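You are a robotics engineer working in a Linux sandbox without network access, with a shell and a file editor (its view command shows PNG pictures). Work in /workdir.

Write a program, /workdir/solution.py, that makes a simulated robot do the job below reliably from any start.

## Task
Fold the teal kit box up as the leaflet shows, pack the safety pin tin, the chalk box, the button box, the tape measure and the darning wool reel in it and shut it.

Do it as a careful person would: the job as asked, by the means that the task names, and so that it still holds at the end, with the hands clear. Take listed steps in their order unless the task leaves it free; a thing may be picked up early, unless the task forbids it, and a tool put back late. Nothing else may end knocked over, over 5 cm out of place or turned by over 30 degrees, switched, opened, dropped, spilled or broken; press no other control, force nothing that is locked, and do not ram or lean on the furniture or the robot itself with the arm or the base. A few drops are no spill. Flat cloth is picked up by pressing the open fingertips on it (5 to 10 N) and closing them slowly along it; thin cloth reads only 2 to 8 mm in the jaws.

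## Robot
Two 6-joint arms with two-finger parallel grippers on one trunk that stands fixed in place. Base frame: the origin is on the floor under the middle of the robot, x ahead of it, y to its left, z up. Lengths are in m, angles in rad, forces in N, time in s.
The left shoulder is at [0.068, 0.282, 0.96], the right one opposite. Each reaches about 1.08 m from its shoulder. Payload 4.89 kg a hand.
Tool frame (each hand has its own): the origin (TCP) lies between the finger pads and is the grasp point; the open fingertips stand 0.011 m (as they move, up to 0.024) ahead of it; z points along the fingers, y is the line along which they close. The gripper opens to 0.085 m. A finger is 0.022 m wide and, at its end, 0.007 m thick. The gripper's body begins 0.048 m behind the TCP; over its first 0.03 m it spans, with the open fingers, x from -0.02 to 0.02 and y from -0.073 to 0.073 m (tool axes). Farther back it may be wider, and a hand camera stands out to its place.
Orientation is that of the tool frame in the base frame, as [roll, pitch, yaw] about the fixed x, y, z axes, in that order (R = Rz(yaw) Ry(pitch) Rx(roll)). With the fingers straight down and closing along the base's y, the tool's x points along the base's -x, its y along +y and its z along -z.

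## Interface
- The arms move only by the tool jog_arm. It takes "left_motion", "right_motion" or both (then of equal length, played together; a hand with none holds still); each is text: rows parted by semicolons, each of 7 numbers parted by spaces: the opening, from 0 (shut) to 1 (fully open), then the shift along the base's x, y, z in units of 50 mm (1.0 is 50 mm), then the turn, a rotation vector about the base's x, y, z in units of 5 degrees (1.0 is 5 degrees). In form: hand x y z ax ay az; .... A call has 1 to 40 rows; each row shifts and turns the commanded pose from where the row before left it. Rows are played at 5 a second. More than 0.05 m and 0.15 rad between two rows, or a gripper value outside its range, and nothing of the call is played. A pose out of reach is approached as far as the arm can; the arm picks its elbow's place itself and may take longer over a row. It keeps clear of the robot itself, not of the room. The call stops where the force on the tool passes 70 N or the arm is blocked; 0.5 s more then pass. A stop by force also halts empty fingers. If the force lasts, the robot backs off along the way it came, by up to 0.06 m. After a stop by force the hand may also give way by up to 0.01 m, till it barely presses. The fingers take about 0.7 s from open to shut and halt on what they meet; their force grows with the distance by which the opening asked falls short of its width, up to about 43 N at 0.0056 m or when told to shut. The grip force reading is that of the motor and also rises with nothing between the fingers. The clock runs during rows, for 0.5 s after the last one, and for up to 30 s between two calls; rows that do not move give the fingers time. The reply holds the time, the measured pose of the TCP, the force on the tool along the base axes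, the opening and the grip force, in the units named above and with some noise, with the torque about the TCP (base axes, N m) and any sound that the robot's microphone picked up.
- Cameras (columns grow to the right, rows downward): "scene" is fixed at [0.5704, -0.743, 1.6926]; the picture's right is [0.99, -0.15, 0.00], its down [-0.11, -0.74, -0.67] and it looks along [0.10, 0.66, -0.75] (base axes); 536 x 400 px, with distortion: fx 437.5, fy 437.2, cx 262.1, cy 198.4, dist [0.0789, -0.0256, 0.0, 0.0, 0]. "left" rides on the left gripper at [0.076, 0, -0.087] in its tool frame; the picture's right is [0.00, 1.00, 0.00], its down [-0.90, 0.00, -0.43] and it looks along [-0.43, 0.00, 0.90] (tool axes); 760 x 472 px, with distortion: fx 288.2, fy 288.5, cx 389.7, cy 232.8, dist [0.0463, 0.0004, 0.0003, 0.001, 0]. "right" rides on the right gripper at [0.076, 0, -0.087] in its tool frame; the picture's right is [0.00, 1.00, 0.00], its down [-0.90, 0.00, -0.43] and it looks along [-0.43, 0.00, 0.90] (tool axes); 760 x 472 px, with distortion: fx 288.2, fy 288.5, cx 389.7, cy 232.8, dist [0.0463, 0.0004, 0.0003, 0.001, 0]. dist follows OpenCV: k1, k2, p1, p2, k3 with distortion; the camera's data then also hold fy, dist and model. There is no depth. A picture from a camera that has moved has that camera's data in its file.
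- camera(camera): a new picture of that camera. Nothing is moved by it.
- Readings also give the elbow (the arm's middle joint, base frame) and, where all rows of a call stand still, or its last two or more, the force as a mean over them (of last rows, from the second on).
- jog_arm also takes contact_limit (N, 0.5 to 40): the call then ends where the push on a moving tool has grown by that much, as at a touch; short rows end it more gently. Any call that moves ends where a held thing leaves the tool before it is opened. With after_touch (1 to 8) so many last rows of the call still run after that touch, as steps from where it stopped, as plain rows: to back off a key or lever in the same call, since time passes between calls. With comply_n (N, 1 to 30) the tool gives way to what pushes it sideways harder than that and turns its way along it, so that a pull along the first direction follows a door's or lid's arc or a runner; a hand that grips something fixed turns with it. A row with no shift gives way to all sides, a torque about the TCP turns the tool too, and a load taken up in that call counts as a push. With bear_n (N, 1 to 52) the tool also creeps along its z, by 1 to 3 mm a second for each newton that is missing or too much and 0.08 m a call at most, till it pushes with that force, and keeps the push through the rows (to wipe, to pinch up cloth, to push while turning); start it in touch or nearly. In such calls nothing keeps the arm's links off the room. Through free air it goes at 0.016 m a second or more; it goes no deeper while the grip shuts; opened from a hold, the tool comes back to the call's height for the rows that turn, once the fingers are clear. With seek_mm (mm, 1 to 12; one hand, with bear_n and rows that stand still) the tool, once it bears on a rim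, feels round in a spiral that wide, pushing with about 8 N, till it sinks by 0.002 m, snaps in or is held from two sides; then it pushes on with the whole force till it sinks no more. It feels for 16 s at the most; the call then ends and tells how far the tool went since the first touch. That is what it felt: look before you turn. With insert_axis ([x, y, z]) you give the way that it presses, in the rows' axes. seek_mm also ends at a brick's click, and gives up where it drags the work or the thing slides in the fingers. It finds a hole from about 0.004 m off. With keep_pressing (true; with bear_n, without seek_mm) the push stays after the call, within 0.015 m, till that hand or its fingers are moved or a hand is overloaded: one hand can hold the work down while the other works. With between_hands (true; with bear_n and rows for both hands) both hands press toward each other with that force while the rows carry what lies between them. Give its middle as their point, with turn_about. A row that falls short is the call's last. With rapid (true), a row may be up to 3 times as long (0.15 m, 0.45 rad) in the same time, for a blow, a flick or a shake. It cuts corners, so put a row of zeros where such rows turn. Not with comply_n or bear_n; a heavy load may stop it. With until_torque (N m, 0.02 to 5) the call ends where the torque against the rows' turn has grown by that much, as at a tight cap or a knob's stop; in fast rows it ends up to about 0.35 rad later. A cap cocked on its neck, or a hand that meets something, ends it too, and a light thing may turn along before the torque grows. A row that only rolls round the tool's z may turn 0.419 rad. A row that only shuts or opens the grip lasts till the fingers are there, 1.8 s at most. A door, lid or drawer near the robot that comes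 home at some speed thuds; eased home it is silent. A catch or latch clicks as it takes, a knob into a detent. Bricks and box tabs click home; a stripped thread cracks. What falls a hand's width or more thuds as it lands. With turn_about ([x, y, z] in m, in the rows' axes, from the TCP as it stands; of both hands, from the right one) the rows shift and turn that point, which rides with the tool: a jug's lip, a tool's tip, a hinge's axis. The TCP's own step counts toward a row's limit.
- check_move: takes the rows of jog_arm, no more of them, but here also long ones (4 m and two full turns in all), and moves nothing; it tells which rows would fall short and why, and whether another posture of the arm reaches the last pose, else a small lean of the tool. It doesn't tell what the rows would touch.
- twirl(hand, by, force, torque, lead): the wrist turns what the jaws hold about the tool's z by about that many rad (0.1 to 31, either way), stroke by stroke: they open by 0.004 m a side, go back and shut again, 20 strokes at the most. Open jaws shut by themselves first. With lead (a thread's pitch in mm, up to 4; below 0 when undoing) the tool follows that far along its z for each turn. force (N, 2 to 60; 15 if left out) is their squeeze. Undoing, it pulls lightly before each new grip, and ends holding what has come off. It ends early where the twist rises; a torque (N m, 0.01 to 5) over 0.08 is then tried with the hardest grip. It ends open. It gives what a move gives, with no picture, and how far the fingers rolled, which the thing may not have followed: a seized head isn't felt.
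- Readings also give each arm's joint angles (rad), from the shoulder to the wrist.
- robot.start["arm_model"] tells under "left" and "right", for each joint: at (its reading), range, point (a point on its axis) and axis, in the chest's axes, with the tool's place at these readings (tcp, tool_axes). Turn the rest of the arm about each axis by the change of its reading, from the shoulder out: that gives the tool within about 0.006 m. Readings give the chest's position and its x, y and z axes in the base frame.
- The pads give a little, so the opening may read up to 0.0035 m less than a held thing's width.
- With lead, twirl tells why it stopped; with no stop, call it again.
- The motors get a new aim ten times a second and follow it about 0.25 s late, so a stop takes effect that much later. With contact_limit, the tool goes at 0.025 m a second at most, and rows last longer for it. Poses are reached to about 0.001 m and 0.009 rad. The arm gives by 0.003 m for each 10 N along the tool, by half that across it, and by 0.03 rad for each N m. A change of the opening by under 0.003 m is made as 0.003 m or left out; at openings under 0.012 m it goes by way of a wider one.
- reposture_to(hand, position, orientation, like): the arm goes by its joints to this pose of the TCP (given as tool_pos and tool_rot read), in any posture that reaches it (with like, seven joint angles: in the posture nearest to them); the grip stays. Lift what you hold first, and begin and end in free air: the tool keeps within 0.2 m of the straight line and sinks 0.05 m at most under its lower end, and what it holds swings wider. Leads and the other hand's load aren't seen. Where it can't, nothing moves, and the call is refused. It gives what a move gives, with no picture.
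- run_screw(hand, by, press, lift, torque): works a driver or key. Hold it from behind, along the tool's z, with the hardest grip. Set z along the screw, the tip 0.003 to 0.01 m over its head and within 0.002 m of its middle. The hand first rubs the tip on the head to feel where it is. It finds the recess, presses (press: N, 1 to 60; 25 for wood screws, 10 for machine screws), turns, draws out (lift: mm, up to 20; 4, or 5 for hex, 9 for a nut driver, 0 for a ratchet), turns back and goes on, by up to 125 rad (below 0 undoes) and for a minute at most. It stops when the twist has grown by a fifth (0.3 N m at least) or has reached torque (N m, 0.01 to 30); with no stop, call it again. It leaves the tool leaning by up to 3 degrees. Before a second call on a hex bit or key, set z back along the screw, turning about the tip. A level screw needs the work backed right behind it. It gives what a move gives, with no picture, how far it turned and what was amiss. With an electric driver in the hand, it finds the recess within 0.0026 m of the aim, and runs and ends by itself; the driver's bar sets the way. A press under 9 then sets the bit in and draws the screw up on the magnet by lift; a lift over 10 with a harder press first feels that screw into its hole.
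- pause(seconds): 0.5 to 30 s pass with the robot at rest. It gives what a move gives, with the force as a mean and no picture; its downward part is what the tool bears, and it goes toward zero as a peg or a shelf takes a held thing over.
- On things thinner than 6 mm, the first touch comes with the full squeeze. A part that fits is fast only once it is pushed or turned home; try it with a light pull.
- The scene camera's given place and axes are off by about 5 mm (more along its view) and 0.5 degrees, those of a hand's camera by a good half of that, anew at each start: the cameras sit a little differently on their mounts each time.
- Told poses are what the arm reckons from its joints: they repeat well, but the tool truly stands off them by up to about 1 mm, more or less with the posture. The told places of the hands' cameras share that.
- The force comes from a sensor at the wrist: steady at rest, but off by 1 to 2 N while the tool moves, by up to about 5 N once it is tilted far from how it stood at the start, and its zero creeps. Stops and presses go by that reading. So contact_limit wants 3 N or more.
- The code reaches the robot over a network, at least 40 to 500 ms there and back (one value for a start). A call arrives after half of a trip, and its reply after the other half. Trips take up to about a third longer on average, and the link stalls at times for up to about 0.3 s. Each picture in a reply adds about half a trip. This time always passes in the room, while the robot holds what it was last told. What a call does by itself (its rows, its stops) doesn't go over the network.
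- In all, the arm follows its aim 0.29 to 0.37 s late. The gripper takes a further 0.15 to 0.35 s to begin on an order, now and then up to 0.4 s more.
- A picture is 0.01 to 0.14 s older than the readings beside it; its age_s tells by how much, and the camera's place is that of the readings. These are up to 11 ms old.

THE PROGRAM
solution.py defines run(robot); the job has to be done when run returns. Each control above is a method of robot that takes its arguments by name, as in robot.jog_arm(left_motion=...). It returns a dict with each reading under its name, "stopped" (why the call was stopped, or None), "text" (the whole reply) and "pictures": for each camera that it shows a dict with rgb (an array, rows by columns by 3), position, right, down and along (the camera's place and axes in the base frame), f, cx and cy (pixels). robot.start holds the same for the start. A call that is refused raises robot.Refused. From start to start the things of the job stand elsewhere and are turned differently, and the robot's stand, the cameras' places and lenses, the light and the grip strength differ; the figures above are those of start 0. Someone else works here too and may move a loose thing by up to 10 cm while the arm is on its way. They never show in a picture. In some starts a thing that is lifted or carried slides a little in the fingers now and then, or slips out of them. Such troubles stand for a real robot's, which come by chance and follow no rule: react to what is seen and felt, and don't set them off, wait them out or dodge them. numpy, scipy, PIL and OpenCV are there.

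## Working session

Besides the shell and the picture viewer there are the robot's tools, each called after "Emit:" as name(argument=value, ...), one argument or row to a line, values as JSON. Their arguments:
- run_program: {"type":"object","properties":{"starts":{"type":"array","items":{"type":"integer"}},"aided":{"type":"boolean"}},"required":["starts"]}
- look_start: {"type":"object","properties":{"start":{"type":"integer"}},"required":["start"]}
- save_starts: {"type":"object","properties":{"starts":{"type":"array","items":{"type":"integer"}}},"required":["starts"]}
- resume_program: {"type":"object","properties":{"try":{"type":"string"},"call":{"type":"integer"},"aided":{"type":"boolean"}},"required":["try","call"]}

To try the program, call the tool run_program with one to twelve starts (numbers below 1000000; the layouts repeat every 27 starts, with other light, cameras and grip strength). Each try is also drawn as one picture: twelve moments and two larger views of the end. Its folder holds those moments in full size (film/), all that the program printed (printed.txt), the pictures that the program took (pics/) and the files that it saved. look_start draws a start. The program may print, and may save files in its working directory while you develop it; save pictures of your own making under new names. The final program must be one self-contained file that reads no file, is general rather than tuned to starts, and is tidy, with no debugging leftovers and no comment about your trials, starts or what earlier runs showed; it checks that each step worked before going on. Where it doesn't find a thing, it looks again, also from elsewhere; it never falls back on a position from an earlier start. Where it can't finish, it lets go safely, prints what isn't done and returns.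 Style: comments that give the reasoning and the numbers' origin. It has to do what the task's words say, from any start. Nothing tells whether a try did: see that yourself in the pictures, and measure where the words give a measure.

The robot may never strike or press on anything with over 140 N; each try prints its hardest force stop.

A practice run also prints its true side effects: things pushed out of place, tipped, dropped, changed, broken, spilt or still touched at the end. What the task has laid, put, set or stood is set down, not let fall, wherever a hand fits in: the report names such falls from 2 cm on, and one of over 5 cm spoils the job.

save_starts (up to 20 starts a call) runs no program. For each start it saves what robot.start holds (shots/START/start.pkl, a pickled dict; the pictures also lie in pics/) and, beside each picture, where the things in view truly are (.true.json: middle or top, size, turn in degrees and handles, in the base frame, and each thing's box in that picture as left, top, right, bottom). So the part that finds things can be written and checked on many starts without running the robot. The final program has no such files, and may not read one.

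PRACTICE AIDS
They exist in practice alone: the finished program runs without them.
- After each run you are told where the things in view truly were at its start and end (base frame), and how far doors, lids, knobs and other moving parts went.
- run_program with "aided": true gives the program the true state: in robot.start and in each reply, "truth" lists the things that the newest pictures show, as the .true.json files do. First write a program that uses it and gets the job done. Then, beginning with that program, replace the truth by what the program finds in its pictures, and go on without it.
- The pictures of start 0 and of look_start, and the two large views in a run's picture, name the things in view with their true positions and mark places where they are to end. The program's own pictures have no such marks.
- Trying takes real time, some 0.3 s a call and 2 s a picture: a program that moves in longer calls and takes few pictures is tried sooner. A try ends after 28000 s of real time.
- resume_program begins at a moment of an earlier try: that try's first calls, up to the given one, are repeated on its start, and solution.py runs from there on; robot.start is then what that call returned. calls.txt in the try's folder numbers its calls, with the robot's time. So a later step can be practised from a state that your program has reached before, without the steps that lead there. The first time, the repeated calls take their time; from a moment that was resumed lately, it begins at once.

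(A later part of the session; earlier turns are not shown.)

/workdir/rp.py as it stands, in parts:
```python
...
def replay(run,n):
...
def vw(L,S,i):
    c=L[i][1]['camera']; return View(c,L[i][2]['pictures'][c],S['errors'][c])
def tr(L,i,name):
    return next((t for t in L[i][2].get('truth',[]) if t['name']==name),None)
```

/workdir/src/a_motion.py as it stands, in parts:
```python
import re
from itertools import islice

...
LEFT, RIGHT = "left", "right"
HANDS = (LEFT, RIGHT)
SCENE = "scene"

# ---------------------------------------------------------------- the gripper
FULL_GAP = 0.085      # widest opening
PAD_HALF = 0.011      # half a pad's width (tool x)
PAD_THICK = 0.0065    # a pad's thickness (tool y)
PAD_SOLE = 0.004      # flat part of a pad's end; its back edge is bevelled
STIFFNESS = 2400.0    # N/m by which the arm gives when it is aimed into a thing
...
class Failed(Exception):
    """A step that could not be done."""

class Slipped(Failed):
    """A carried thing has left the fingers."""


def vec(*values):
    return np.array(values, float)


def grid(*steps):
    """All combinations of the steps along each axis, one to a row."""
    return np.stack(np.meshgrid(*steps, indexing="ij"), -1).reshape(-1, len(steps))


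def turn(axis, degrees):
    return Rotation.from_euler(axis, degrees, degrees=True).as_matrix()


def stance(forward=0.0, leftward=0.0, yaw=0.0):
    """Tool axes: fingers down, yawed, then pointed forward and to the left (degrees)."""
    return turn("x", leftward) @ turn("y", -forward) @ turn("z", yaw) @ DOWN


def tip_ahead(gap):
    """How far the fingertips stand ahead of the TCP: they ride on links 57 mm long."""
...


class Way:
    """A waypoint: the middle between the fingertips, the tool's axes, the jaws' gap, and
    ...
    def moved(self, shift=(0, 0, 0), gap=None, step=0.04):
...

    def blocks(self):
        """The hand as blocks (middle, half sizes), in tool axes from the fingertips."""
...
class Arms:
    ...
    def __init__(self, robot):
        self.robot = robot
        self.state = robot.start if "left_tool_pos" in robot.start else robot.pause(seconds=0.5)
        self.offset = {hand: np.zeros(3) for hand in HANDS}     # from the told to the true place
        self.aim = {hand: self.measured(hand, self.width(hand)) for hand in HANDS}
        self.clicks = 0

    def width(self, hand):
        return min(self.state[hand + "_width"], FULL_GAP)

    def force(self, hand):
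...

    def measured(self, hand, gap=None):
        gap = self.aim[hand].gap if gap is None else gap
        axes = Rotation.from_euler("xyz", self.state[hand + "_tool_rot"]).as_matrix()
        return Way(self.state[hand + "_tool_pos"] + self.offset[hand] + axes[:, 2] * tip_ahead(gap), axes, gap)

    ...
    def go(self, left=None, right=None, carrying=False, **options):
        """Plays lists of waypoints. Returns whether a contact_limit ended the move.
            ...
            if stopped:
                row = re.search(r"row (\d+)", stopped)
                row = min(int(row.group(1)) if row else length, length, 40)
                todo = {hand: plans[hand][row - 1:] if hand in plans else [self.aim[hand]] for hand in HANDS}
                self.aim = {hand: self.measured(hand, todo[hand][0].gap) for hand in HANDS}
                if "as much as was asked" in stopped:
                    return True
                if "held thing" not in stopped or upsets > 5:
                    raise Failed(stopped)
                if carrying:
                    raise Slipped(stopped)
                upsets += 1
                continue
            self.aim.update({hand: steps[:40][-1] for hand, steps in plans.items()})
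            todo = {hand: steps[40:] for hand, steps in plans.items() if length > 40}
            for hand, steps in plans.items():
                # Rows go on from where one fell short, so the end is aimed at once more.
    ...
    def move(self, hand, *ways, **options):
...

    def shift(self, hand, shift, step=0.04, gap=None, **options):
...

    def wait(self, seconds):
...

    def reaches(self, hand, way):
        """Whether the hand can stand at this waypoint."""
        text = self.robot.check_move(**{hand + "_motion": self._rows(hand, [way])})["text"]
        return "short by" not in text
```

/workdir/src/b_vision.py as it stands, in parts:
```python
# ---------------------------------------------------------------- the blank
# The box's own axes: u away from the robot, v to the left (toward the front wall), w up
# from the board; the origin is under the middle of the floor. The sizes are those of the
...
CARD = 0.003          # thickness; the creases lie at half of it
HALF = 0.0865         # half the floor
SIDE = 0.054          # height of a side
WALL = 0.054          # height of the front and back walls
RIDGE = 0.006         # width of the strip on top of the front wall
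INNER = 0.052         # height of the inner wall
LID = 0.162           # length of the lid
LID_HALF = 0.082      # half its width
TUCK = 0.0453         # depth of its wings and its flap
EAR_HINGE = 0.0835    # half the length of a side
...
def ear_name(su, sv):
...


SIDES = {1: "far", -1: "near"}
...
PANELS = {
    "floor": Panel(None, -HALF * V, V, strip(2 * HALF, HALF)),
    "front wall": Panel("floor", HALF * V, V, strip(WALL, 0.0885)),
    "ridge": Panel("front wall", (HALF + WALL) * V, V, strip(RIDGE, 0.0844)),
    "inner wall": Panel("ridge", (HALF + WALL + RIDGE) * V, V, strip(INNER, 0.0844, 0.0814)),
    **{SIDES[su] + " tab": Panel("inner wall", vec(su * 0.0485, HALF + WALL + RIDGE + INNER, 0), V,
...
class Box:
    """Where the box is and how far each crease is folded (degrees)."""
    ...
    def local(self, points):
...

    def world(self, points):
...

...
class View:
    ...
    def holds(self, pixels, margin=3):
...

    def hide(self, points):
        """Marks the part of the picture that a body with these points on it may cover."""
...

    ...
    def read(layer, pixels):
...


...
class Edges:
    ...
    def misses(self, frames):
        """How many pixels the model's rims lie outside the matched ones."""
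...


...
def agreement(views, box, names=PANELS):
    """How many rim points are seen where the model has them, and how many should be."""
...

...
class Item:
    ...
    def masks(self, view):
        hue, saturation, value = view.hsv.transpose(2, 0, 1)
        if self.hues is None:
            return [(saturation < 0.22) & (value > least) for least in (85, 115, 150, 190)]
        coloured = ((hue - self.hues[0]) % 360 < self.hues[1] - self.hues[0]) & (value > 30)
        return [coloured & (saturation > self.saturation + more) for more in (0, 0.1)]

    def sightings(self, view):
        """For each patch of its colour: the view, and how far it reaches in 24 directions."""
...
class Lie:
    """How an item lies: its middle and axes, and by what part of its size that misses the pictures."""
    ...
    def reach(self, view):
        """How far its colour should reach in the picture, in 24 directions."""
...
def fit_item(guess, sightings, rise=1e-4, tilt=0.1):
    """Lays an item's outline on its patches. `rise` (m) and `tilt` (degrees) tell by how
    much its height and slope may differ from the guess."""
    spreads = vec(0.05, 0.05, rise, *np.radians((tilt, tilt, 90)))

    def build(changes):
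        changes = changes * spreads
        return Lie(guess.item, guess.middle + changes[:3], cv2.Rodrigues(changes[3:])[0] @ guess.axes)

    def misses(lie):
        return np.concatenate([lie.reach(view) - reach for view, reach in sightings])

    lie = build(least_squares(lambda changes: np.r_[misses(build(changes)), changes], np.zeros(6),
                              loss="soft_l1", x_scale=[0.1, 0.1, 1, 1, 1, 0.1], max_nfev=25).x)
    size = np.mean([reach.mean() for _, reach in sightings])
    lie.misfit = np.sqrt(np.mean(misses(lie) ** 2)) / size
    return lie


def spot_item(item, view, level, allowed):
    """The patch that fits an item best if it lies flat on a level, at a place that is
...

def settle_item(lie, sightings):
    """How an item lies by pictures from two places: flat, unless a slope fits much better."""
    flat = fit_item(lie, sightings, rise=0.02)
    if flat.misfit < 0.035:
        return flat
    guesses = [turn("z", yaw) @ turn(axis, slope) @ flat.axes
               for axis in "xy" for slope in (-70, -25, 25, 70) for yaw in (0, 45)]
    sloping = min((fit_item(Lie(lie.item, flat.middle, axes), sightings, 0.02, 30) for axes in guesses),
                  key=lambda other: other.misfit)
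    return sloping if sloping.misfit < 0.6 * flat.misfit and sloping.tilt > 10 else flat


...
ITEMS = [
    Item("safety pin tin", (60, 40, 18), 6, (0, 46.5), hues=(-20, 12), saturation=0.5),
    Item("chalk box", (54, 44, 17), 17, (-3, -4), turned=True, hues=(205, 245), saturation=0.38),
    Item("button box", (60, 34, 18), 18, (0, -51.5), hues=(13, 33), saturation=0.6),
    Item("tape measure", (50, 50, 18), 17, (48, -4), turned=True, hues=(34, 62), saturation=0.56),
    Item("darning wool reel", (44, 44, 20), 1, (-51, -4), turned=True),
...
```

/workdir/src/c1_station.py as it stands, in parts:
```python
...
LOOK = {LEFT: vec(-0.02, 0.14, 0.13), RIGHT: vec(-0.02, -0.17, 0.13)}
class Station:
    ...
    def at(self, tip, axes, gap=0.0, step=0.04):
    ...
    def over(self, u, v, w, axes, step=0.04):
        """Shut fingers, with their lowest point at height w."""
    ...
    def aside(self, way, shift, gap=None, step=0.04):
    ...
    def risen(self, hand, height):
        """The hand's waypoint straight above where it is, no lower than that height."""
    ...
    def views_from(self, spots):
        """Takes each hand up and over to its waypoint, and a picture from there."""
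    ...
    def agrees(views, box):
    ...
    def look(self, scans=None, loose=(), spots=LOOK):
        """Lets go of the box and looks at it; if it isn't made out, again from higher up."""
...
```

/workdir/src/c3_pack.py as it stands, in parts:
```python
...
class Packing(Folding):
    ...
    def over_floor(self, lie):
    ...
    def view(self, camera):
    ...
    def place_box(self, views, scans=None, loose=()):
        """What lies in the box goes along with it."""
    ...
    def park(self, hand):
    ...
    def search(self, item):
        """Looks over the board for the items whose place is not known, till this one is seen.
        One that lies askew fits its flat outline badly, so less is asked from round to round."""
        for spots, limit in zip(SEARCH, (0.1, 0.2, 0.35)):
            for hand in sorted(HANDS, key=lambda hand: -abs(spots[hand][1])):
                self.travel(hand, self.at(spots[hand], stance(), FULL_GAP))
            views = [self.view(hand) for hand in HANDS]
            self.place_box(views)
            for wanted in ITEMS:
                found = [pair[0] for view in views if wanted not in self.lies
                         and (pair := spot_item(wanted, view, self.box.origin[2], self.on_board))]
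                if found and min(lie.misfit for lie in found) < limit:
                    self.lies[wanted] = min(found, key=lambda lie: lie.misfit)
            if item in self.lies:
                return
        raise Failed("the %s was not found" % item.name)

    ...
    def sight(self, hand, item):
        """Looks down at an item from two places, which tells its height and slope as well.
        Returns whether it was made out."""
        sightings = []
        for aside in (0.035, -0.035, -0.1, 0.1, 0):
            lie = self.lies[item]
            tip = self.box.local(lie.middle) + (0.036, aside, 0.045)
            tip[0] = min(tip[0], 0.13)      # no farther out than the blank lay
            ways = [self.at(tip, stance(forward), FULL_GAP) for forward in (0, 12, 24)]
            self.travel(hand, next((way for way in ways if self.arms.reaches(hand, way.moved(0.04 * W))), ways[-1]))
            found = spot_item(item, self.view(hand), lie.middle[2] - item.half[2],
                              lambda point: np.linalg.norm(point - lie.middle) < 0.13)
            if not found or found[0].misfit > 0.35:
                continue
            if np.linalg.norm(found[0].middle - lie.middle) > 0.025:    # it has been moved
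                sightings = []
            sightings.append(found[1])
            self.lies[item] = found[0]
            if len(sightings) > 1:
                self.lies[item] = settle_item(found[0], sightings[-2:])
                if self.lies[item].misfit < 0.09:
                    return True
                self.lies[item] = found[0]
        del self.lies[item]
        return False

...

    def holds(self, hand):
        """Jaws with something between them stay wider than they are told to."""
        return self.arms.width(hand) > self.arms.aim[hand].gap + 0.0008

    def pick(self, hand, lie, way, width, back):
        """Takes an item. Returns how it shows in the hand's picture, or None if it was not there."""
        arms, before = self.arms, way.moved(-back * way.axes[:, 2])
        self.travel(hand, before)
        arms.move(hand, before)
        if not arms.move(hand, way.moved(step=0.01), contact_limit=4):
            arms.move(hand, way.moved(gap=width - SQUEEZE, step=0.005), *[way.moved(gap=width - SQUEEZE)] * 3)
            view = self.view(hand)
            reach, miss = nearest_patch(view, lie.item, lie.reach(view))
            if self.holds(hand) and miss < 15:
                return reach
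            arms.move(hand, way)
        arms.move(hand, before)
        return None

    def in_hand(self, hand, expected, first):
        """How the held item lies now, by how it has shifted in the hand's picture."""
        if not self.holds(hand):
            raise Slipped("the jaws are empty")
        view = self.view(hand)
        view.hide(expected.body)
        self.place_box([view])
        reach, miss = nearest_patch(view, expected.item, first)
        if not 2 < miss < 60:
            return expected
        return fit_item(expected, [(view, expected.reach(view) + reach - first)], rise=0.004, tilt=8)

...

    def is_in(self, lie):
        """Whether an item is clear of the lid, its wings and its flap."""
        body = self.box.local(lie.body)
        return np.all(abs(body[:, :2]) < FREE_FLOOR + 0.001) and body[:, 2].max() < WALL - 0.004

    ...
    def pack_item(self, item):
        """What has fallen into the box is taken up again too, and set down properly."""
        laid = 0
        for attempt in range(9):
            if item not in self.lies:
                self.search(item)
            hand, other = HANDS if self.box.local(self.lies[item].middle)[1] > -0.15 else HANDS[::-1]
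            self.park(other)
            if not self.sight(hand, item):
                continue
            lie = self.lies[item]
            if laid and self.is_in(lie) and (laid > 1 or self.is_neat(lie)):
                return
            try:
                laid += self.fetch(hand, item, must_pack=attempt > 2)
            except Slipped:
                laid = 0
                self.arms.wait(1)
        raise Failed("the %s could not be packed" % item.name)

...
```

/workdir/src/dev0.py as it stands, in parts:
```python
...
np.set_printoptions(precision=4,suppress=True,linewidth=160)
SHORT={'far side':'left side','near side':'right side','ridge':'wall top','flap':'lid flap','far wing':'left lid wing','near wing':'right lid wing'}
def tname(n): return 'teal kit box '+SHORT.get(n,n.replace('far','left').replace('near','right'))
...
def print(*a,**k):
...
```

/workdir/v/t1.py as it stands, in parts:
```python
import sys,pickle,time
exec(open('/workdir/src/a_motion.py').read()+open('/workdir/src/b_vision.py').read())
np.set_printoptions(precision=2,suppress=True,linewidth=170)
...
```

View /workdir/v/o.png

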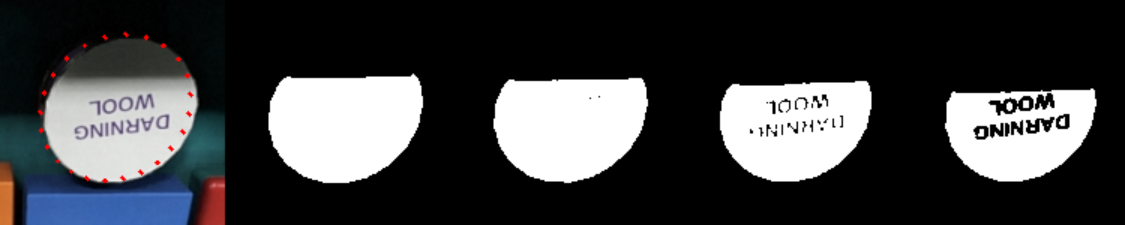

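```bash
cd /workdir && cp src/c2_fold.py v/c2_fold_043.py && cat > src/c2_fold.py <<'E'


# ---------------------------------------------------------------- folding
# A crease springs back: it keeps about half of the angle it was bent to, and 0.57 of it
# if it was held there for SET_TIME. So what has to stand upright is bent to about 150
# degrees. The blank slides on the board, so one hand holds it down while the other folds.
SET_TIME = 3.0
# A finger's end seen from the side: (distance behind its gripping face, height over its tip).
FINGER_END = np.array([(0, 0), (PAD_SOLE, 0), (PAD_THICK, 0.0025), (0.0124, 0.0065)])
WALLS = ("far side", "near side")
TUCKS = {"flap": 60, "far wing": 86, "near wing": 86}       # the angles at which they are to rest
PINCH = 0.04        # where along the front wall it is pinched: over an ear and a tab


def swing(out, degrees):
    """Direction of a panel that lay flat along `out`, and its inward normal."""
    c, s = np.cos(np.radians(degrees)), np.sin(np.radians(degrees))
    return c * out + s * W, -s * out + c * W


class Folding(Station):
    def pad(self, point, axes, toward, gap, step=0.04):
        """The lower rim of the gripping face of the finger on the `toward` side at a point."""
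        across = axes[:, 1] * np.sign(axes[:, 1] @ toward)
        return self.at(point - across * gap / 2 + PAD_HALF * abs(axes[2, 0]) * W, axes, gap, step)

    def touch(self, point, push, axes, step):
        """Shut fingers with the side of their pads at a point; `push` points into the card."""
        return self.at(point - PAD_HALF * np.sign(axes[:, 0] @ push) * axes[:, 0], axes, 0.0, step)

    def hold(self, u, v, axes, force):
        """Waypoints that press shut fingers on the blank: the arm's give makes the force."""
        press = self.over(u, v, CARD - force / STIFFNESS, axes, step=0.007)
        return [self.over(u, v, 0.09, axes), self.over(u, v, 0.012, axes), press]

    def lift_edge(self, hand, hinge, out, length, axes, push, angle):
        """No finger gets under a flat panel. A pad pressed against its cut edge with `push`
        newtons takes it along by friction, as long as it follows the edge's arc."""
        arms = self.arms
        edge, floor = hinge + length * out, -0.001 * W
        arms.move(hand, self.pad(edge + 0.007 * out + 0.012 * W, axes, out, FULL_GAP),
                  self.pad(edge + 0.007 * out + floor, axes, out, FULL_GAP, 0.007))
        zero = arms.force(hand)
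        depth = 0.004
        for _ in range(3):
            arms.move(hand, self.pad(edge - depth * out + floor, axes, out, FULL_GAP, 0.004))
            felt = (arms.force(hand) - zero) @ (self.box.axes @ out)
            if felt > 0.8 * push:
                break
            depth += min((push - felt) / 3000, 0.004)       # arm and finger give 1 mm for 3 N
        ways = []
        for degrees in np.arange(5, angle + 1, 5):
            along, inward = swing(out, degrees)
            ways.append(self.pad(hinge + (length - depth) * along + CARD / 2 * (W - inward) + floor,
                                 axes, out, FULL_GAP, 0.006))
        arms.move(hand, *ways)

    def bend(self, hand, hinge, out, length, axes, first, last):
        """Gets behind a panel that stands ajar and pushes it from angle `first` to `last`.
        The jaws narrow on the way, which keeps the idle finger off the other hand."""
        arms, under = self.arms, 0.011
        lean = (axes[:, 2] @ out) / axes[2, 2]

        def way(degrees, step=0.007):
            along, inward = swing(out, degrees)
            face = hinge + CARD / 2 * (W - inward)
            if degrees < 90:    # the panel's edge rests on the pad's face, `under` above its rim
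                point = face + (length - 0.003) * along - under * (W + lean * out)
                point[2] = max(point[2], 0.001)
            else:               # the pad's rim rests on the panel's face
                point = face + (length - under) * along
            return self.pad(point, axes, out, np.interp(degrees, (60, 120), (FULL_GAP, 0.04)), step)

        start = self.aside(way(first), 0.012 * out, step=0.015)
        arms.move(hand, arms.aim[hand].moved((start.tip - arms.aim[hand].tip) * (1, 1, 0), step=0.012), start,
                  *[way(d) for d in np.linspace(first, last, int((last - first) / 8) + 1)])
        arms.shift(hand, way(last).tip - arms.measured(hand).tip, step=0.004)      # makes up for the arm's give
        arms.wait(SET_TIME)
        back = [way(d, 0.016) for d in np.linspace(last, 90, 5)[1:]]
        arms.move(hand, *back, self.aside(back[-1], 0.02 * out + 0.01 * W, step=0.015),
                  self.aside(back[-1], 0.02 * out + 0.05 * W))

    def raise_panel(self, hand, name, hinge, length, axes, push, last, holding):
        """Bends a panel to angle `last` while the other hand plays `holding`. Lifted by its
        edge to 40 degrees, a flat one stays some 20 degrees ajar: enough to get behind it."""
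        out, angle = PANELS[name].out, self.box.angles[name]
        above = self.pad(hinge + (length + 0.007) * out + 0.07 * W, axes, out, FULL_GAP)
        self.arms.go(**{hand: [above.moved(0.02 * W), above], OTHER[hand]: holding})
        if angle < 15:
            self.lift_edge(hand, hinge, out, length, axes, push, 40)
        self.bend(hand, hinge, out, length, axes, np.clip(angle - 4, 17, 70), last)

    def draw_near(self):
        """Draws the blank 45 mm nearer, since its far side may lie at the end of the arms'
        reach. The fingers hook behind the far edges of the inner wall and of the wing."""
        goal, axes = self.box.world(-0.045 * U), stance(15)

        def draw():
            distance, down, pull = -self.box.local(goal)[0], {}, {}
            for hand, (u, v) in {LEFT: (0.083, 0.172), RIGHT: (LID_HALF + TUCK, -0.225)}.items():
                start, end = u + PAD_HALF + 0.007, u + PAD_HALF - distance
                down[hand] = [self.over(start, v, 0.03, axes), self.over(start, v, -0.001, axes, 0.01)]
                pull[hand] = [self.over(start, v, 0.0005, axes), self.over(end, v, 0.0005, axes, 0.008),
                              self.over(end, v, 0.0005, axes), self.over(end + 0.01, v, 0.04, axes)]
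            self.arms.go(**down)
            self.arms.go(**pull)
            self.box = Box(self.box.world(-distance * U), self.box.yaw)

        def drawn():
            self.look()
            return self.box.local(goal)[0] > -0.015

        self.insist(draw, drawn, "the blank does not slide")

    def fold_side(self, su):
        """Each hand works on its own half and leans outward, so that the wrists stay apart.
        The side has to rest near upright, or its ears would stick up into the front wall's roll."""
        hand, sv = (LEFT, 1) if su > 0 else (RIGHT, -1)
        name, ears = SIDES[su] + " side", [ear_name(su, end) for end in (1, -1)]

        def fold():
            self.raise_panel(hand, name, vec(su * HALF, sv * 0.04, 0), SIDE,
                             turn("x", -10 * sv) @ stance(-4 * su, 0, -90 * sv), 14, 154,
                             self.hold(0, -0.05 * sv, stance(0, 30 * sv), 42))

        def stands():
            # Its ears meet the flat end walls on the way, and are left bent outward a little.
            self.box = self.box.folded({name: 85, **dict.fromkeys(ears, -15)})
            self.look({name: range(0, 100, 3), **dict.fromkeys(ears, range(-45, 15, 4))})
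            return self.box.angles[name] > 81

        self.insist(fold, stands, "the %s does not stay up" % name)

    def fold_ears(self, sv):
        """Folds in the two ears at the front (sv = 1) or at the back (sv = -1)."""
        hand = LEFT if sv > 0 else RIGHT
        axes, names = stance(0, -25 * sv, -90 * sv), {su: ear_name(su, sv) for su in (sv, -sv)}

        def still_out():
            return [su for su, name in names.items() if self.box.angles[name] < 70]

        def fold():
            self.arms.go(**{OTHER[hand]: self.hold(0, -0.04 * sv, stance(0, 25 * sv), 20),
                            hand: [self.at((0, 0.13 * sv, 0.11), axes)]})
            for su in still_out():
                self.fold_ear(hand, su, sv, axes)

        def folded():
            self.box = self.box.folded(dict.fromkeys(names.values(), 85))
            self.look({**dict.fromkeys(WALLS, range(54, 96, 4)), **dict.fromkeys(names.values(), range(-40, 115, 4))})
            return not still_out()

        self.insist(fold, folded, "an ear does not stay in")

    def fold_ear(self, hand, su, sv, axes):
        """Shut fingers push the ear round, low down, where that does not tip its side. Then
        the jaws open, slide over the corner and pinch the ear toward the side, while the outer
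        finger keeps the side up. A gap of 28 mm, some 36 mm from the crease, is 146 degrees."""
        out, on = su * U, sv * V
        corner = vec(su * HALF, sv * EAR_HINGE, 0.012)

        def way(outside, beyond, gap, up=0.0, step=0.012):
            """The outer pad's face so far outside the side, and so far beyond its end."""
            return self.at(corner + (outside - gap / 2) * out + beyond * on + up * W, axes, gap, step)

        wide, tight, loose = 0.054, 0.028, 0.036
        self.arms.move(hand, way(0.042, 0.036, 0, 0.065, 0.04), way(0.042, 0.036, 0, 0, 0.02),
                       way(0.008, 0.036, 0), way(-0.006, 0.027, 0), way(-0.012, 0.017, 0),
                       way(0.012, 0.017, wide, step=0.03))
        self.arms.move(hand, way(0.010, -0.002, wide, 0.003, 0.008), way(0.004, -0.012, 0.044, 0.006, 0.006),
                       way(0.003, -0.026, 0.040, 0.006, 0.006), way(0.003, -0.026, tight, 0.006, 0.003))
        self.arms.wait(SET_TIME)
        self.arms.move(hand, way(0.006, -0.026, loose, 0.006), way(0.004, -0.026, loose, 0.006),
                       way(0.004, -0.026, loose, 0.075, 0.015))

    def curl_inner_wall(self):
        """Lifts the inner wall about the ridge, so that it stays ajar."""
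        axes, hinge, length = stance(0, -4), vec(0, HALF + WALL + RIDGE / 2, 0), INNER + RIDGE / 2
        above = self.pad(hinge + (length + 0.007) * V + 0.04 * W, axes, V, FULL_GAP)
        self.arms.move(LEFT, above.moved(0.06 * W), above)
        self.lift_edge(LEFT, hinge, V, length, axes, 12, 70)
        self.arms.move(LEFT, self.aside(self.arms.aim[LEFT], 0.04 * V, step=0.012),
                       self.aside(self.arms.aim[LEFT], 0.045 * V + 0.03 * W, gap=0))

    def roll_way(self, wall, ridge, inner, lean=25, reach=0.036, gap=None, clear=0.0, step=0.008):
        """The leading finger on the inner wall, `reach` from its crease, with the three creases
        at these angles. With no gap given, the other fingertip backs the upright front wall.
        The card bends round the outside of its creases, which makes the ridge act as 8 mm."""
        crease = vec(PINCH, HALF, CARD / 2) + (WALL - 0.001) * swing(V, wall)[0] + 0.008 * swing(V, wall + ridge)[0]
        along, inward = swing(V, wall + ridge + inner)
        axes = stance(0, -lean)
        back, up = -axes[:, 1], -axes[:, 2]
        corners = FINGER_END[:, :1] * back + FINGER_END[:, 1:] * up
        rim = crease + reach * along - CARD / 2 * inward - corners[np.argmax(corners @ inward)]
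        # While the inner wall leans back over the finger, it is its edge that is touched.
        overhang = (INNER - 0.001 - reach) * max(0, np.sin(np.radians(90 - lean - wall - ridge - inner)))
        rim += (overhang + clear) * V
        if gap is None:
            gap = (HALF + CARD / 2 - rim[1]) / np.cos(np.radians(lean))
        return self.at(rim - back * gap / 2, axes, gap, step)

    def pinch_way(self, gap, height=0.008, step=0.003):
        """Upright jaws astride the front wall, the outer pad flat against it."""
        return self.at((PINCH, HALF + CARD / 2 - gap / 2 - 0.001, height), stance(), gap, step)

    def roll_over(self):
        """Pushing the inner wall from behind raises the front wall against the ears and rolls
        the inner wall over them. Its tabs then scrape along the floor, which only a pinch
        right at its foot overcomes; the blank is let go for that, to centre in the jaws."""
        arms, way, rest = self.arms, self.roll_way, stance(0, 20)
        arms.move(RIGHT, *self.hold(0, -0.03, rest, 30))
        if self.box.angles["front wall"] < 20:
            self.curl_inner_wall()
        start = way(0, 6, 20, gap=0, clear=0.008, step=0.015)
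        arms.move(LEFT, self.aside(start, vec(0, 0.005, 0.06)), start, way(0, 15, 30, gap=0), way(20, 20, 35, gap=0),
                  way(35, 18, 35, gap=0.013), way(50, 18, 35, gap=0.025), way(70, 18, 40, reach=0.03, gap=0.03),
                  way(88, 18, 55, reach=0.025), way(90, 25, 70, reach=0.024))
        arms.move(LEFT, way(90, 35, 90, reach=0.024), way(90, 50, 100, 20, 0.026), way(90, 50, 100, 10, 0.04),
                  self.pinch_way(0.036, step=0.008))
        arms.go([self.pinch_way(0.022), self.pinch_way(0.0075, step=0.002)], [self.over(0, -0.03, 0.1, rest, 0.03)])

    def press_tabs_home(self):
        """The right hand presses on the ridge beside the left one, with 40 to 60 N, till both
        tabs click. Wall, ear and inner wall are 9 mm together: a tighter pinch brings the tabs
        over their slots, a looser one lets them slide down, so both are tried."""
        arms, axes = self.arms, stance(40, 20)

        def poke(height, step=0.04):
            return self.touch(vec(-0.06, HALF - RIDGE - 0.001, height), -W, axes, step)

        arms.move(RIGHT, self.over(-0.05, 0.03, 0.1, axes), poke(0.075), poke(0.062, 0.006))
        for gap, height in ((0.0075, 0.03), (0.003, 0.026), (0.009, 0.023)):
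            arms.move(LEFT, self.pinch_way(gap))
            arms.move(RIGHT, poke(height, 0.003))
            arms.wait(1.5)
            arms.move(RIGHT, poke(0.062, 0.008))
            if arms.clicks >= 2:
                break
        arms.move(RIGHT, poke(0.075, 0.01), self.over(-0.05, 0, 0.1, axes))
        # Wide open, the jaws also come free of a wall that springs back. The fingertips
        # draw back by 13 mm as they open, so the hand itself hardly moves.
        arms.move(LEFT, self.at((PINCH, HALF, 0.021), stance(), FULL_GAP, 0.01))

    def fold_front(self):
        def fold():
            self.roll_over()
            self.press_tabs_home()

        def locked():
            clicked = self.arms.clicks >= 2
            roll = dict.fromkeys(("front wall", "ridge", "inner wall"), 90 if clicked else 50)
            if clicked:     # the ears in the roll now hold the sides square
                roll.update(dict.fromkeys((*WALLS, ear_name(1, 1), ear_name(-1, 1)), 90))
            self.box = self.box.folded(roll)
            self.look({"front wall": range(0, 96, 5)})
            return clicked and self.box.angles["front wall"] > 82

        self.arms.clicks = 0
        self.insist(fold, locked, "the front wall does not lock")

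    def fold_tucks(self):
        """Creases the flap and the wings now, while the lid can still be held flat on the
        board. The flap is bent less: it holds the lid shut by springing against the front wall."""
        def still_out():
            return [name for name, wanted in TUCKS.items() if self.box.angles[name] < wanted - 10]

        def fold():
            self.arms.move(RIGHT, self.at((-0.02, -0.3, 0.13), stance()))
            holding = self.hold(0, -0.18, stance(0, -30), 45)
            for name in still_out():
                out = PANELS[name].out
                if name == "flap":
                    hinge, axes, last = vec(0, -HALF - WALL - LID, 0), stance(0, 4), 105
                else:       # a wing is taken where it is deepest
                    hinge, last = vec(out[0] * LID_HALF, -0.255, 0), 150
                    axes = turn("x", 10) @ stance(-4 * out[0], 0, 90)
                self.raise_panel(RIGHT, name, hinge, TUCK, axes, 16, last, holding)
                holding = holding[-1:]

        def folded():
            self.box = self.box.folded(TUCKS)
            self.arms.go([self.risen(LEFT, 0.12), self.at(LOOK[LEFT], stance())], [self.risen(RIGHT, 0.12)])
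            self.look(dict.fromkeys(TUCKS, range(0, 110, 4)))
            return not still_out()

        self.insist(fold, folded, "the lid's wings and flap do not stay up")

    def lid_way(self, wall, lid, reach, gap=0.0, step=0.012):
        """The leading finger on the lid's outside, `reach` from its crease, with the back wall
        and the lid at these angles. The hand leans back by up to 60 degrees: just so far that
        wide open jaws have their other fingertip behind the upright back wall."""
        along, inward = swing(-V, wall + lid)
        crease = vec(0, -HALF, CARD / 2) + WALL * swing(-V, wall)[0]
        point = crease + reach * along - CARD / 2 * inward
        axes = stance(0, np.degrees(np.arccos(max((point[1] + HALF + CARD / 2) / FULL_GAP, 0.5))))
        corners = FINGER_END[:, :1] * axes[:, 1] - FINGER_END[:, 1:] * axes[:, 2]
        rim = point - corners[np.argmax(corners @ inward)]
        return self.at(rim - axes[:, 1] * gap / 2, axes, gap, step)

    def lift_lid(self):
        """Takes the lid by its near wing and swings it up by 60 degrees about the foot of
        the back wall. It is let go at 30, where it stays."""
        arms, hinge = self.arms, vec(0, -HALF, CARD / 2)

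        def way(degrees, gap, back=0.0, step=0.025):
            spin, axes = turn("x", -degrees), stance(0, 35, 90)
            tip = vec(-LID_HALF, -0.235, 0.016) - back * axes[:, 2]
            return self.at(hinge + spin @ (tip - hinge), spin @ axes, gap, step)

        arms.move(RIGHT, way(0, 0.04, 0.09, 0.04), way(0, 0.03))
        arms.move(RIGHT, way(0, 0.0, step=0.04))
        arms.move(RIGHT, *[way(d, 0.0) for d in (*range(5, 61, 5), *range(55, 29, -5))], way(30, 0.03, step=0.04))
        arms.move(RIGHT, way(30, 0.03, 0.07))

    def raise_back_wall(self):
        """Pushes the back wall upright against its ears. Only the shut lid keeps it there;
        till then it stays about 40 degrees up, which leaves the box open for packing."""
        arms, way = self.arms, self.lid_way

        def fold():
            arms.move(LEFT, *self.hold(0, -0.02, stance(0, -20), 15))
            if self.box.angles["back wall"] < 15:
                self.lift_lid()
            start = way(10, 0, 0.15)
            behind = self.aside(start, -0.04 * V)
            arms.move(RIGHT, behind.moved(0.1 * W), behind, start,
                      *[way(d, 5, 0.148, step=0.025) for d in range(15, 66, 10)],
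                      way(78, 5, 0.08, step=0.02), way(91, 10, 0.04))
            arms.wait(SET_TIME)
            arms.move(RIGHT, *[way(d, 0, reach, step=0.025) for d, reach in ((75, 0.1), (60, 0.15), (30, 0.15))],
                      self.aside(way(30, 0, 0.15), -0.1 * V))

        def raised():
            self.box = self.box.folded({"back wall": 38})
            self.look_at_lid()
            return self.box.angles["back wall"] > 28

        self.insist(fold, raised, "the back wall does not stay up")

    def look_at_lid(self):
        """From places that are clear of the lid however far it is open."""
        self.look({"back wall": range(0, 100, 3), "lid": range(-10, 100, 4)}, ["flap"],
                  {LEFT: vec(-0.02, 0.12, 0.2), RIGHT: vec(-0.04, -0.4, 0.2)})

    def swing_lid_over(self):
        """The right hand pushes the lid over to 60 degrees, with its rear finger keeping the
        back wall upright. The left one braces the front wall against that push."""
        arms, way = self.arms, self.lid_way
        brace = self.touch(vec(0, HALF + CARD / 2, 0.045), -V, stance(0, -50, -90), 0.008)
        start = way(28, 0, 0.15, FULL_GAP, 0.04)
        arms.go([self.aside(brace, vec(0, 0.03, 0.07)), self.aside(brace, 0.01 * V), brace],
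                [self.aside(start, vec(0, -0.08, 0.06)), self.aside(start, -0.06 * V), start])
        arms.move(RIGHT, *[way(d, 5, 0.148, FULL_GAP, 0.025) for d in range(35, 66, 10)],
                  way(78, 5, 0.09, FULL_GAP, 0.02),
                  *[way(91, d, reach, FULL_GAP) for d, reach in ((10, 0.07), (28, 0.062), (45, 0.06), (60, 0.062))])
        arms.shift(LEFT, self.box.axes @ (0, 0.03, 0.01), step=0.02)

    def tuck_flap_in(self):
        """The left hand bends the flap in behind the front wall and acts as a shoehorn while
        the right one lowers the lid; then it presses the lid home with 12 N."""
        arms, axes, flat = self.arms, stance(0, -12, -90), stance(0, 0, -90)

        def horn(v, w, step=0.008):
            return self.touch(vec(0, v, w), -V, axes, step)

        def on_flap(flap, depth, clear=0.0, step=0.008):
            """Against the tip of the flap at this angle, reaching `depth` below it."""
            along, inward = swing(-V, 90 + 61 + flap)
            tip = vec(0, -HALF, CARD / 2 + WALL) + LID * swing(-V, 90 + 61)[0] + TUCK * along - CARD / 2 * inward
            return horn(*(tip + depth * axes[:, 2] + clear * V)[1:], step)

        arms.move(LEFT, on_flap(55, 0.012, 0.02, 0.04), on_flap(55, 0.012), on_flap(70, 0.016), on_flap(85, 0.02),
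                  on_flap(100, 0.023))
        # The horn ends 5 mm over the ridge and 6 mm inside the inner wall.
        arms.go([horn(0.069, 0.063, 0.002), horn(0.073, 0.062, 0.002)],
                [self.lid_way(90, 70, 0.066, FULL_GAP, 0.004), self.lid_way(90, 79, 0.07, FULL_GAP, 0.004)])
        arms.move(LEFT, horn(0.09, 0.065), horn(0.09, 0.11, 0.03), self.over(0, 0.073, 0.105, flat),
                  self.over(0, 0.073, WALL + CARD - 12 / STIFFNESS, flat, 0.008))
        arms.wait(SET_TIME)
        arms.go([self.over(0, 0.073, 0.08, flat, 0.008), self.over(0, 0.16, 0.18, flat)],
                [self.aside(arms.aim[RIGHT], vec(0, -0.02, 0.02), step=0.008),
                 self.aside(arms.aim[RIGHT], vec(0, -0.1, 0.15))])

    def shut(self):
        def close():
            self.swing_lid_over()
            self.tuck_flap_in()

        def stays_shut():
            self.arms.wait(2)
            self.box = self.box.folded(dict.fromkeys(PANELS.keys() - {"floor", "far tab", "near tab"}, 90))
            views = self.views_from({hand: self.at((-0.03, v, 0.2), stance())
                                     for hand, v in ((LEFT, 0.16), (RIGHT, -0.22))})
            if not self.place_box(views, loose=("back wall", "lid")):
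                self.box = self.box.folded({"back wall": 55, "lid": 45, **TUCKS})
                self.look_at_lid()
            wall, lid = self.box.angles["back wall"], self.box.angles["lid"]
            return wall > 84 and wall + lid > 177       # the lid's front edge within 8 mm of the ridge

        self.insist(close, stays_shut, "the lid does not stay shut")
E
python3 - <<'E'
s=open('/workdir/src/a_motion.py').read()
s=s.replace('''HANDS = (LEFT, RIGHT)
''','''HANDS = (LEFT, RIGHT)
OTHER = {LEFT: RIGHT, RIGHT: LEFT}
''')
s=s.replace('''class Slipped(Failed):''','''class Blocked(Failed):
    """A hand was stopped by something in its way."""


class Slipped(Failed):''')
s=s.replace("raise Failed(stopped)","raise Blocked(stopped)")
s=s.replace('''    def reaches(self, hand, way):''','''    def holds(self, hand):
        """Jaws with something between them stay wider than they are told to."""
        return self.width(hand) > self.aim[hand].gap + 0.0008

    def back_out(self):
        """Both hands let go of what they grip and draw back along their fingers."""
        wider = {hand: [self.aim[hand].moved(gap=min(self.width(hand) + 0.01, FULL_GAP))]
                 for hand in HANDS if self.holds(hand)}
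        self.go(**wider)
        self.go(**{hand: [way.moved(-0.06 * way.axes[:, 2], step=0.012)] for hand, way in self.aim.items()})

    def reaches(self, hand, way):''')
open('/workdir/src/a_motion.py','w').write(s)

s=open('/workdir/src/c1_station.py').read()
s+='''
    def insist(self, act, worked, complaint):
        """Does a step till a look shows that it has worked, three times at the most."""
        for _ in range(3):
            try:
                act()
            except Blocked:
                self.arms.back_out()
            if worked():
                return
        raise Failed(complaint)
'''
open('/workdir/src/c1_station.py','w').write(s)

s=open('/workdir/src/b_vision.py').read()
s=s.replace('''        hue, saturation, value = view.hsv.transpose(2, 0, 1)
        if self.hues is None:
            return [(saturation < 0.22) & (value > least) for least in (85, 115, 150, 190)]
        coloured = ((hue - self.hues[0]) % 360 < self.hues[1] - self.hues[0]) & (value > 30)
        return [coloured & (saturation > self.saturation + more) for more in (0, 0.1)]
''','''        """Its colour at several thresholds: in a wall's shadow it is only a fifth as bright."""
        hue, saturation, value = view.hsv.transpose(2, 0, 1)
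        if self.hues is None:
            return [(saturation < 0.22) & (value > least) for least in (24, 36, 55, 85, 115, 150, 190)]
        coloured = (hue - self.hues[0]) % 360 < self.hues[1] - self.hues[0]
        return [coloured & (saturation > self.saturation + more) & (value > least)
                for more, least in ((0, 16), (0, 30), (0.1, 30))]
''')
s=s.replace("lie.misfit = np.sqrt(np.mean(misses(lie) ** 2)) / size","lie.misfit = np.percentile(abs(misses(lie)), 75) / size      # a quarter of the outline may be hidden")
s=s.replace('''def settle_item(lie, sightings):
    """How an item lies by pictures from two places: flat, unless a slope fits much better."""
    flat = fit_item(lie, sightings, rise=0.02)
    if flat.misfit < 0.035:
        return flat
''','''def settle_item(lie, sightings, level):
    """How an item lies by pictures from two places: flat, unless a slope fits much better.
    They tell its height to about 3 mm; if it is that near the level below it, it lies on it."""
    flat = fit_item(lie, sightings, rise=0.02)
    if abs(flat.bottom - level) < 0.005:
        flat = fit_item(Lie(lie.item, flat.middle + (level - flat.bottom) * W, flat.axes), sightings)
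    if flat.misfit < 0.04:
        return flat
''')
open('/workdir/src/b_vision.py','w').write(s)

s=open('/workdir/src/c3_pack.py').read()
s=s.replace('''    def holds(self, hand):
        """Jaws with something between them stay wider than they are told to."""
        return self.arms.width(hand) > self.arms.aim[hand].gap + 0.0008

''','')
s=s.replace("if self.holds(hand) and","if arms.holds(hand) and").replace('''        if not self.holds(hand):
            raise Slipped("the jaws are empty")
        view''','''        if not self.arms.holds(hand):
            raise Slipped("the jaws are empty")
        view''').replace("if not self.holds(hand):","if not arms.holds(hand):")
s=s.replace('''                self.lies[item] = settle_item(found[0], sightings[-2:])
''','''                level = self.box.origin[2] + CARD * self.over_floor(found[0])
                self.lies[item] = settle_item(found[0], sightings[-2:], level)
''')
s=s.replace('''        view.hide(expected.body)
        self.place_box([view])
''','''        view.hide(expected.body)
        if not self.agrees([view], self.box):       # the box may have been moved meanwhile
            self.place_box([view, self.view(OTHER[hand])], loose=["back wall"])
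''')
s=s.replace('''            hand, other = HANDS if self.box.local(self.lies[item].middle)[1] > -0.15 else HANDS[::-1]
            self.park(other)
''','''            hand = LEFT if self.box.local(self.lies[item].middle)[1] > -0.15 else RIGHT
            self.park(OTHER[hand])
''')
s=s.replace('''                laid = 0
                self.arms.wait(1)
''','''                laid = 0
                self.arms.wait(1)
            except Blocked:
                laid = 0
                self.let_go()
''')
s=s.replace('''    def is_in(self, lie):''','''    def let_go(self):
        """Sets down what is being carried on whatever is under it, and backs out."""
        for hand in HANDS:
            if self.arms.holds(hand) and self.arms.width(hand) > 0.015:
                drop = self.arms.aim[hand].tip[2] - self.box.origin[2]
                self.arms.shift(hand, -drop * W, step=0.01, contact_limit=4)
        self.arms.back_out()

    def is_in(self, lie):''')
s=s.replace('''            self.place_box(views)
            for wanted''','''            self.place_box(views, loose=["back wall"])
            for wanted''')
s=s.replace('''        self.place_box([view])
        return [item''','''        self.place_box([view], loose=["back wall"])
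        return [item''')
open('/workdir/src/c3_pack.py','w').write(s)
E
cat > src/d_main.py <<'E'


# ---------------------------------------------------------------- the job
def run(robot):
    job = Packing(robot)
    steps = [("find the blank", job.survey),
             ("draw it within reach", job.draw_near),
             ("fold up the far side", lambda: job.fold_side(1)),
             ("fold up the near side", lambda: job.fold_side(-1)),
             ("fold in the back ears", lambda: job.fold_ears(-1)),
             ("fold in the front ears", lambda: job.fold_ears(1)),
             ("roll the front wall over and lock it", job.fold_front),
             ("crease the lid's wings and flap", job.fold_tucks),
             ("raise the back wall", job.raise_back_wall),
             ("pack the five things", job.pack),
             ("shut the box", job.shut)]
    for number, (_, step) in enumerate(steps):
        try:
            step()
        except (Failed, robot.Refused) as trouble:
            print("Stopped: %s. Not done: %s." % (trouble, "; ".join(name for name, _ in steps[number:])))
            with suppress(Failed, robot.Refused):
                job.let_go()
            return
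    print("The box is folded, packed and shut.")
E
sed -i 's/^from itertools import islice/from contextlib import suppress\nfrom itertools import islice/' src/a_motion.py
cat > v/t7.py <<'E'
exec(open('/workdir/rp.py').read())
import time
L,S=replay('043_start15',446)
it=ITEMS[4]; t0=time.time()
for i in (449,452,455,458,461,473,476):
    v=vw(L,S,i); t=tr(L,i,it.name); T=Lie(it,np.array(t['centre']),np.eye(3))
    f=spot_item(it,v,.912,lambda p:np.linalg.norm(p-T.middle)<.13)
    print(i,'m%.1f'%(f[0].misfit*100),np.round((f[0].middle-T.middle)*1000,1),end='; ')
print(time.time()-t0)
B=Box(*S['box']).folded({'ridge':90,'inner wall':90,'far side':90,'near side':90,'front wall':90})
class A: pass
for i,(n,k,r) in enumerate(L):
    if n=='camera' and 300<i<447 and L[i-1][0]=='jog_arm':
        h=k['camera']; st=L[i-1][2]; w=st[h+'_width']
        if w<.07 and abs(st[h+'_tool_pos'][1]-B.origin[1])<.1:
            v=vw(L,S,i); ax=Rotation.from_euler('xyz',st[h+'_tool_rot']).as_matrix(); way=Way(st[h+'_tool_pos']+ax[:,2]*tip_ahead(w),ax,w)
            for m,hf in way.blocks()[2:]+[(vec(0,0,-.004),vec(.022,w/2,.009))]: v.hide(way.tip+(m+hf*grid(*[(-1,0,1)]*3))@ax.T)
            print(i,h,agreement([v],B),end='; ')
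E
python3 v/t7.py
```

```text
449 m3.4 [1.  0.6 0. ]; 452 m3.0 [0.8 1.5 0.1]; 455 m3.1 [0.6 2.5 0. ]; 458 m1.6 [ 1.1 -0.7  0. ]; 461 m2.9 [0.9 1.  0. ]; 473 m3.4 [0.8 0.4 0. ]; 476 m2.6 [0.7 1.6 0. ]; 1.3610401153564453
309 left (np.int64(45), 50); 357 left (np.int64(64), 103); 385 right (np.int64(80), 122); 413 left (np.int64(24), 76); 441 right (np.int64(123), 143); 
```

```bash
cd /workdir; ls; ls src; wc -l src/*; cat mk.sh; cat src/dev.py; cat src/d_main.py
```

```text
__pycache__
dry.py
dry2.py
kin.py
lg.py
lib0.py
lib1.py
mk.sh
pics
rp.py
runs
shots
solution.py
src
start0
t_rng.py
v
vis.py
a_motion.py
b_vision.py
c1_station.py
c2_fold.py
c3_pack.py
d_main.py
dev.py
dev0.py
  224 src/a_motion.py
  493 src/b_vision.py
  131 src/c1_station.py
  400 src/c2_fold.py
  318 src/c3_pack.py
   25 src/d_main.py
   31 src/dev.py
   74 src/dev0.py
 1696 total
#!/bin/bash
# usage: mk.sh [devfile]
cd /workdir
if [ -n "$1" ]; then cat src/[a-c]*_*.py src/dev0.py "$1" > solution.py; else cat src/[a-d]*_*.py > solution.py; fi
python3 -m py_compile solution.py
RESUME=[]
def itruth(job,item):
    t=recent(job.robot,6).get(item.name)
    return t and (np.array(t['centre']),t.get('yaw'))
class Dev(Packing):
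    def place_box(self,views,scans=None,loose=()):
        ok=super().place_box(views,scans,loose)
        if scans or not ok: compare(self,'%d/%d'%agreement(views,self.box)+('' if ok else ' NOFIT'),list({**(scans or {}),**dict.fromkeys(loose)}))
        return ok
    def sight(self,hand,item):
        ok=super().sight(hand,item); t=itruth(self,item); s='c%d %s %s'%(self.robot.i,hand[0],item.name[:5])
        if ok:
            l=self.lies[item]; s+=' %s m%.0f t%.0f'%(np.round(self.box.local(l.middle)*1000).astype(int),l.misfit*100,l.tilt)
            if t: s+=' e%s'%np.round((l.middle-t[0])*1000).astype(int)
        print(s if ok else s+' NOT SEEN'); return ok
    def fetch(self,*a,**k):
        try: r=super().fetch(*a,**k)
        except Slipped as e: print('SLIP c%d'%self.robot.i,str(e)[:40]); raise
        if not r: print('fetch false c%d'%self.robot.i)
        return r
@guarded
def dev(robot):
    j=Dev(robot); a=j.arms
    j.survey()
    j.draw_near(0.045)
    j.fold_side(1); j.fold_side(-1); j.fold_ears(-1); j.fold_ears(1)
    j.roll_front(); print('clicks',a.clicks)
    if a.clicks<2: return
    j.fold_tucks(); j.raise_back_wall(); robot.mark('open')
    j.pack(); robot.mark('packed')
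    j.shut()


# ---------------------------------------------------------------- the job
def run(robot):
    job = Packing(robot)
    steps = [("find the blank", job.survey),
             ("draw it within reach", job.draw_near),
             ("fold up the far side", lambda: job.fold_side(1)),
             ("fold up the near side", lambda: job.fold_side(-1)),
             ("fold in the back ears", lambda: job.fold_ears(-1)),
             ("fold in the front ears", lambda: job.fold_ears(1)),
             ("roll the front wall over and lock it", job.fold_front),
             ("crease the lid's wings and flap", job.fold_tucks),
             ("raise the back wall", job.raise_back_wall),
             ("pack the five things", job.pack),
             ("shut the box", job.shut)]
    for number, (_, step) in enumerate(steps):
        try:
            step()
        except (Failed, robot.Refused) as trouble:
            print("Stopped: %s. Not done: %s." % (trouble, "; ".join(name for name, _ in steps[number:])))
            with suppress(Failed, robot.Refused):
                job.let_go()
            return
    print("The box is folded, packed and shut.")
```

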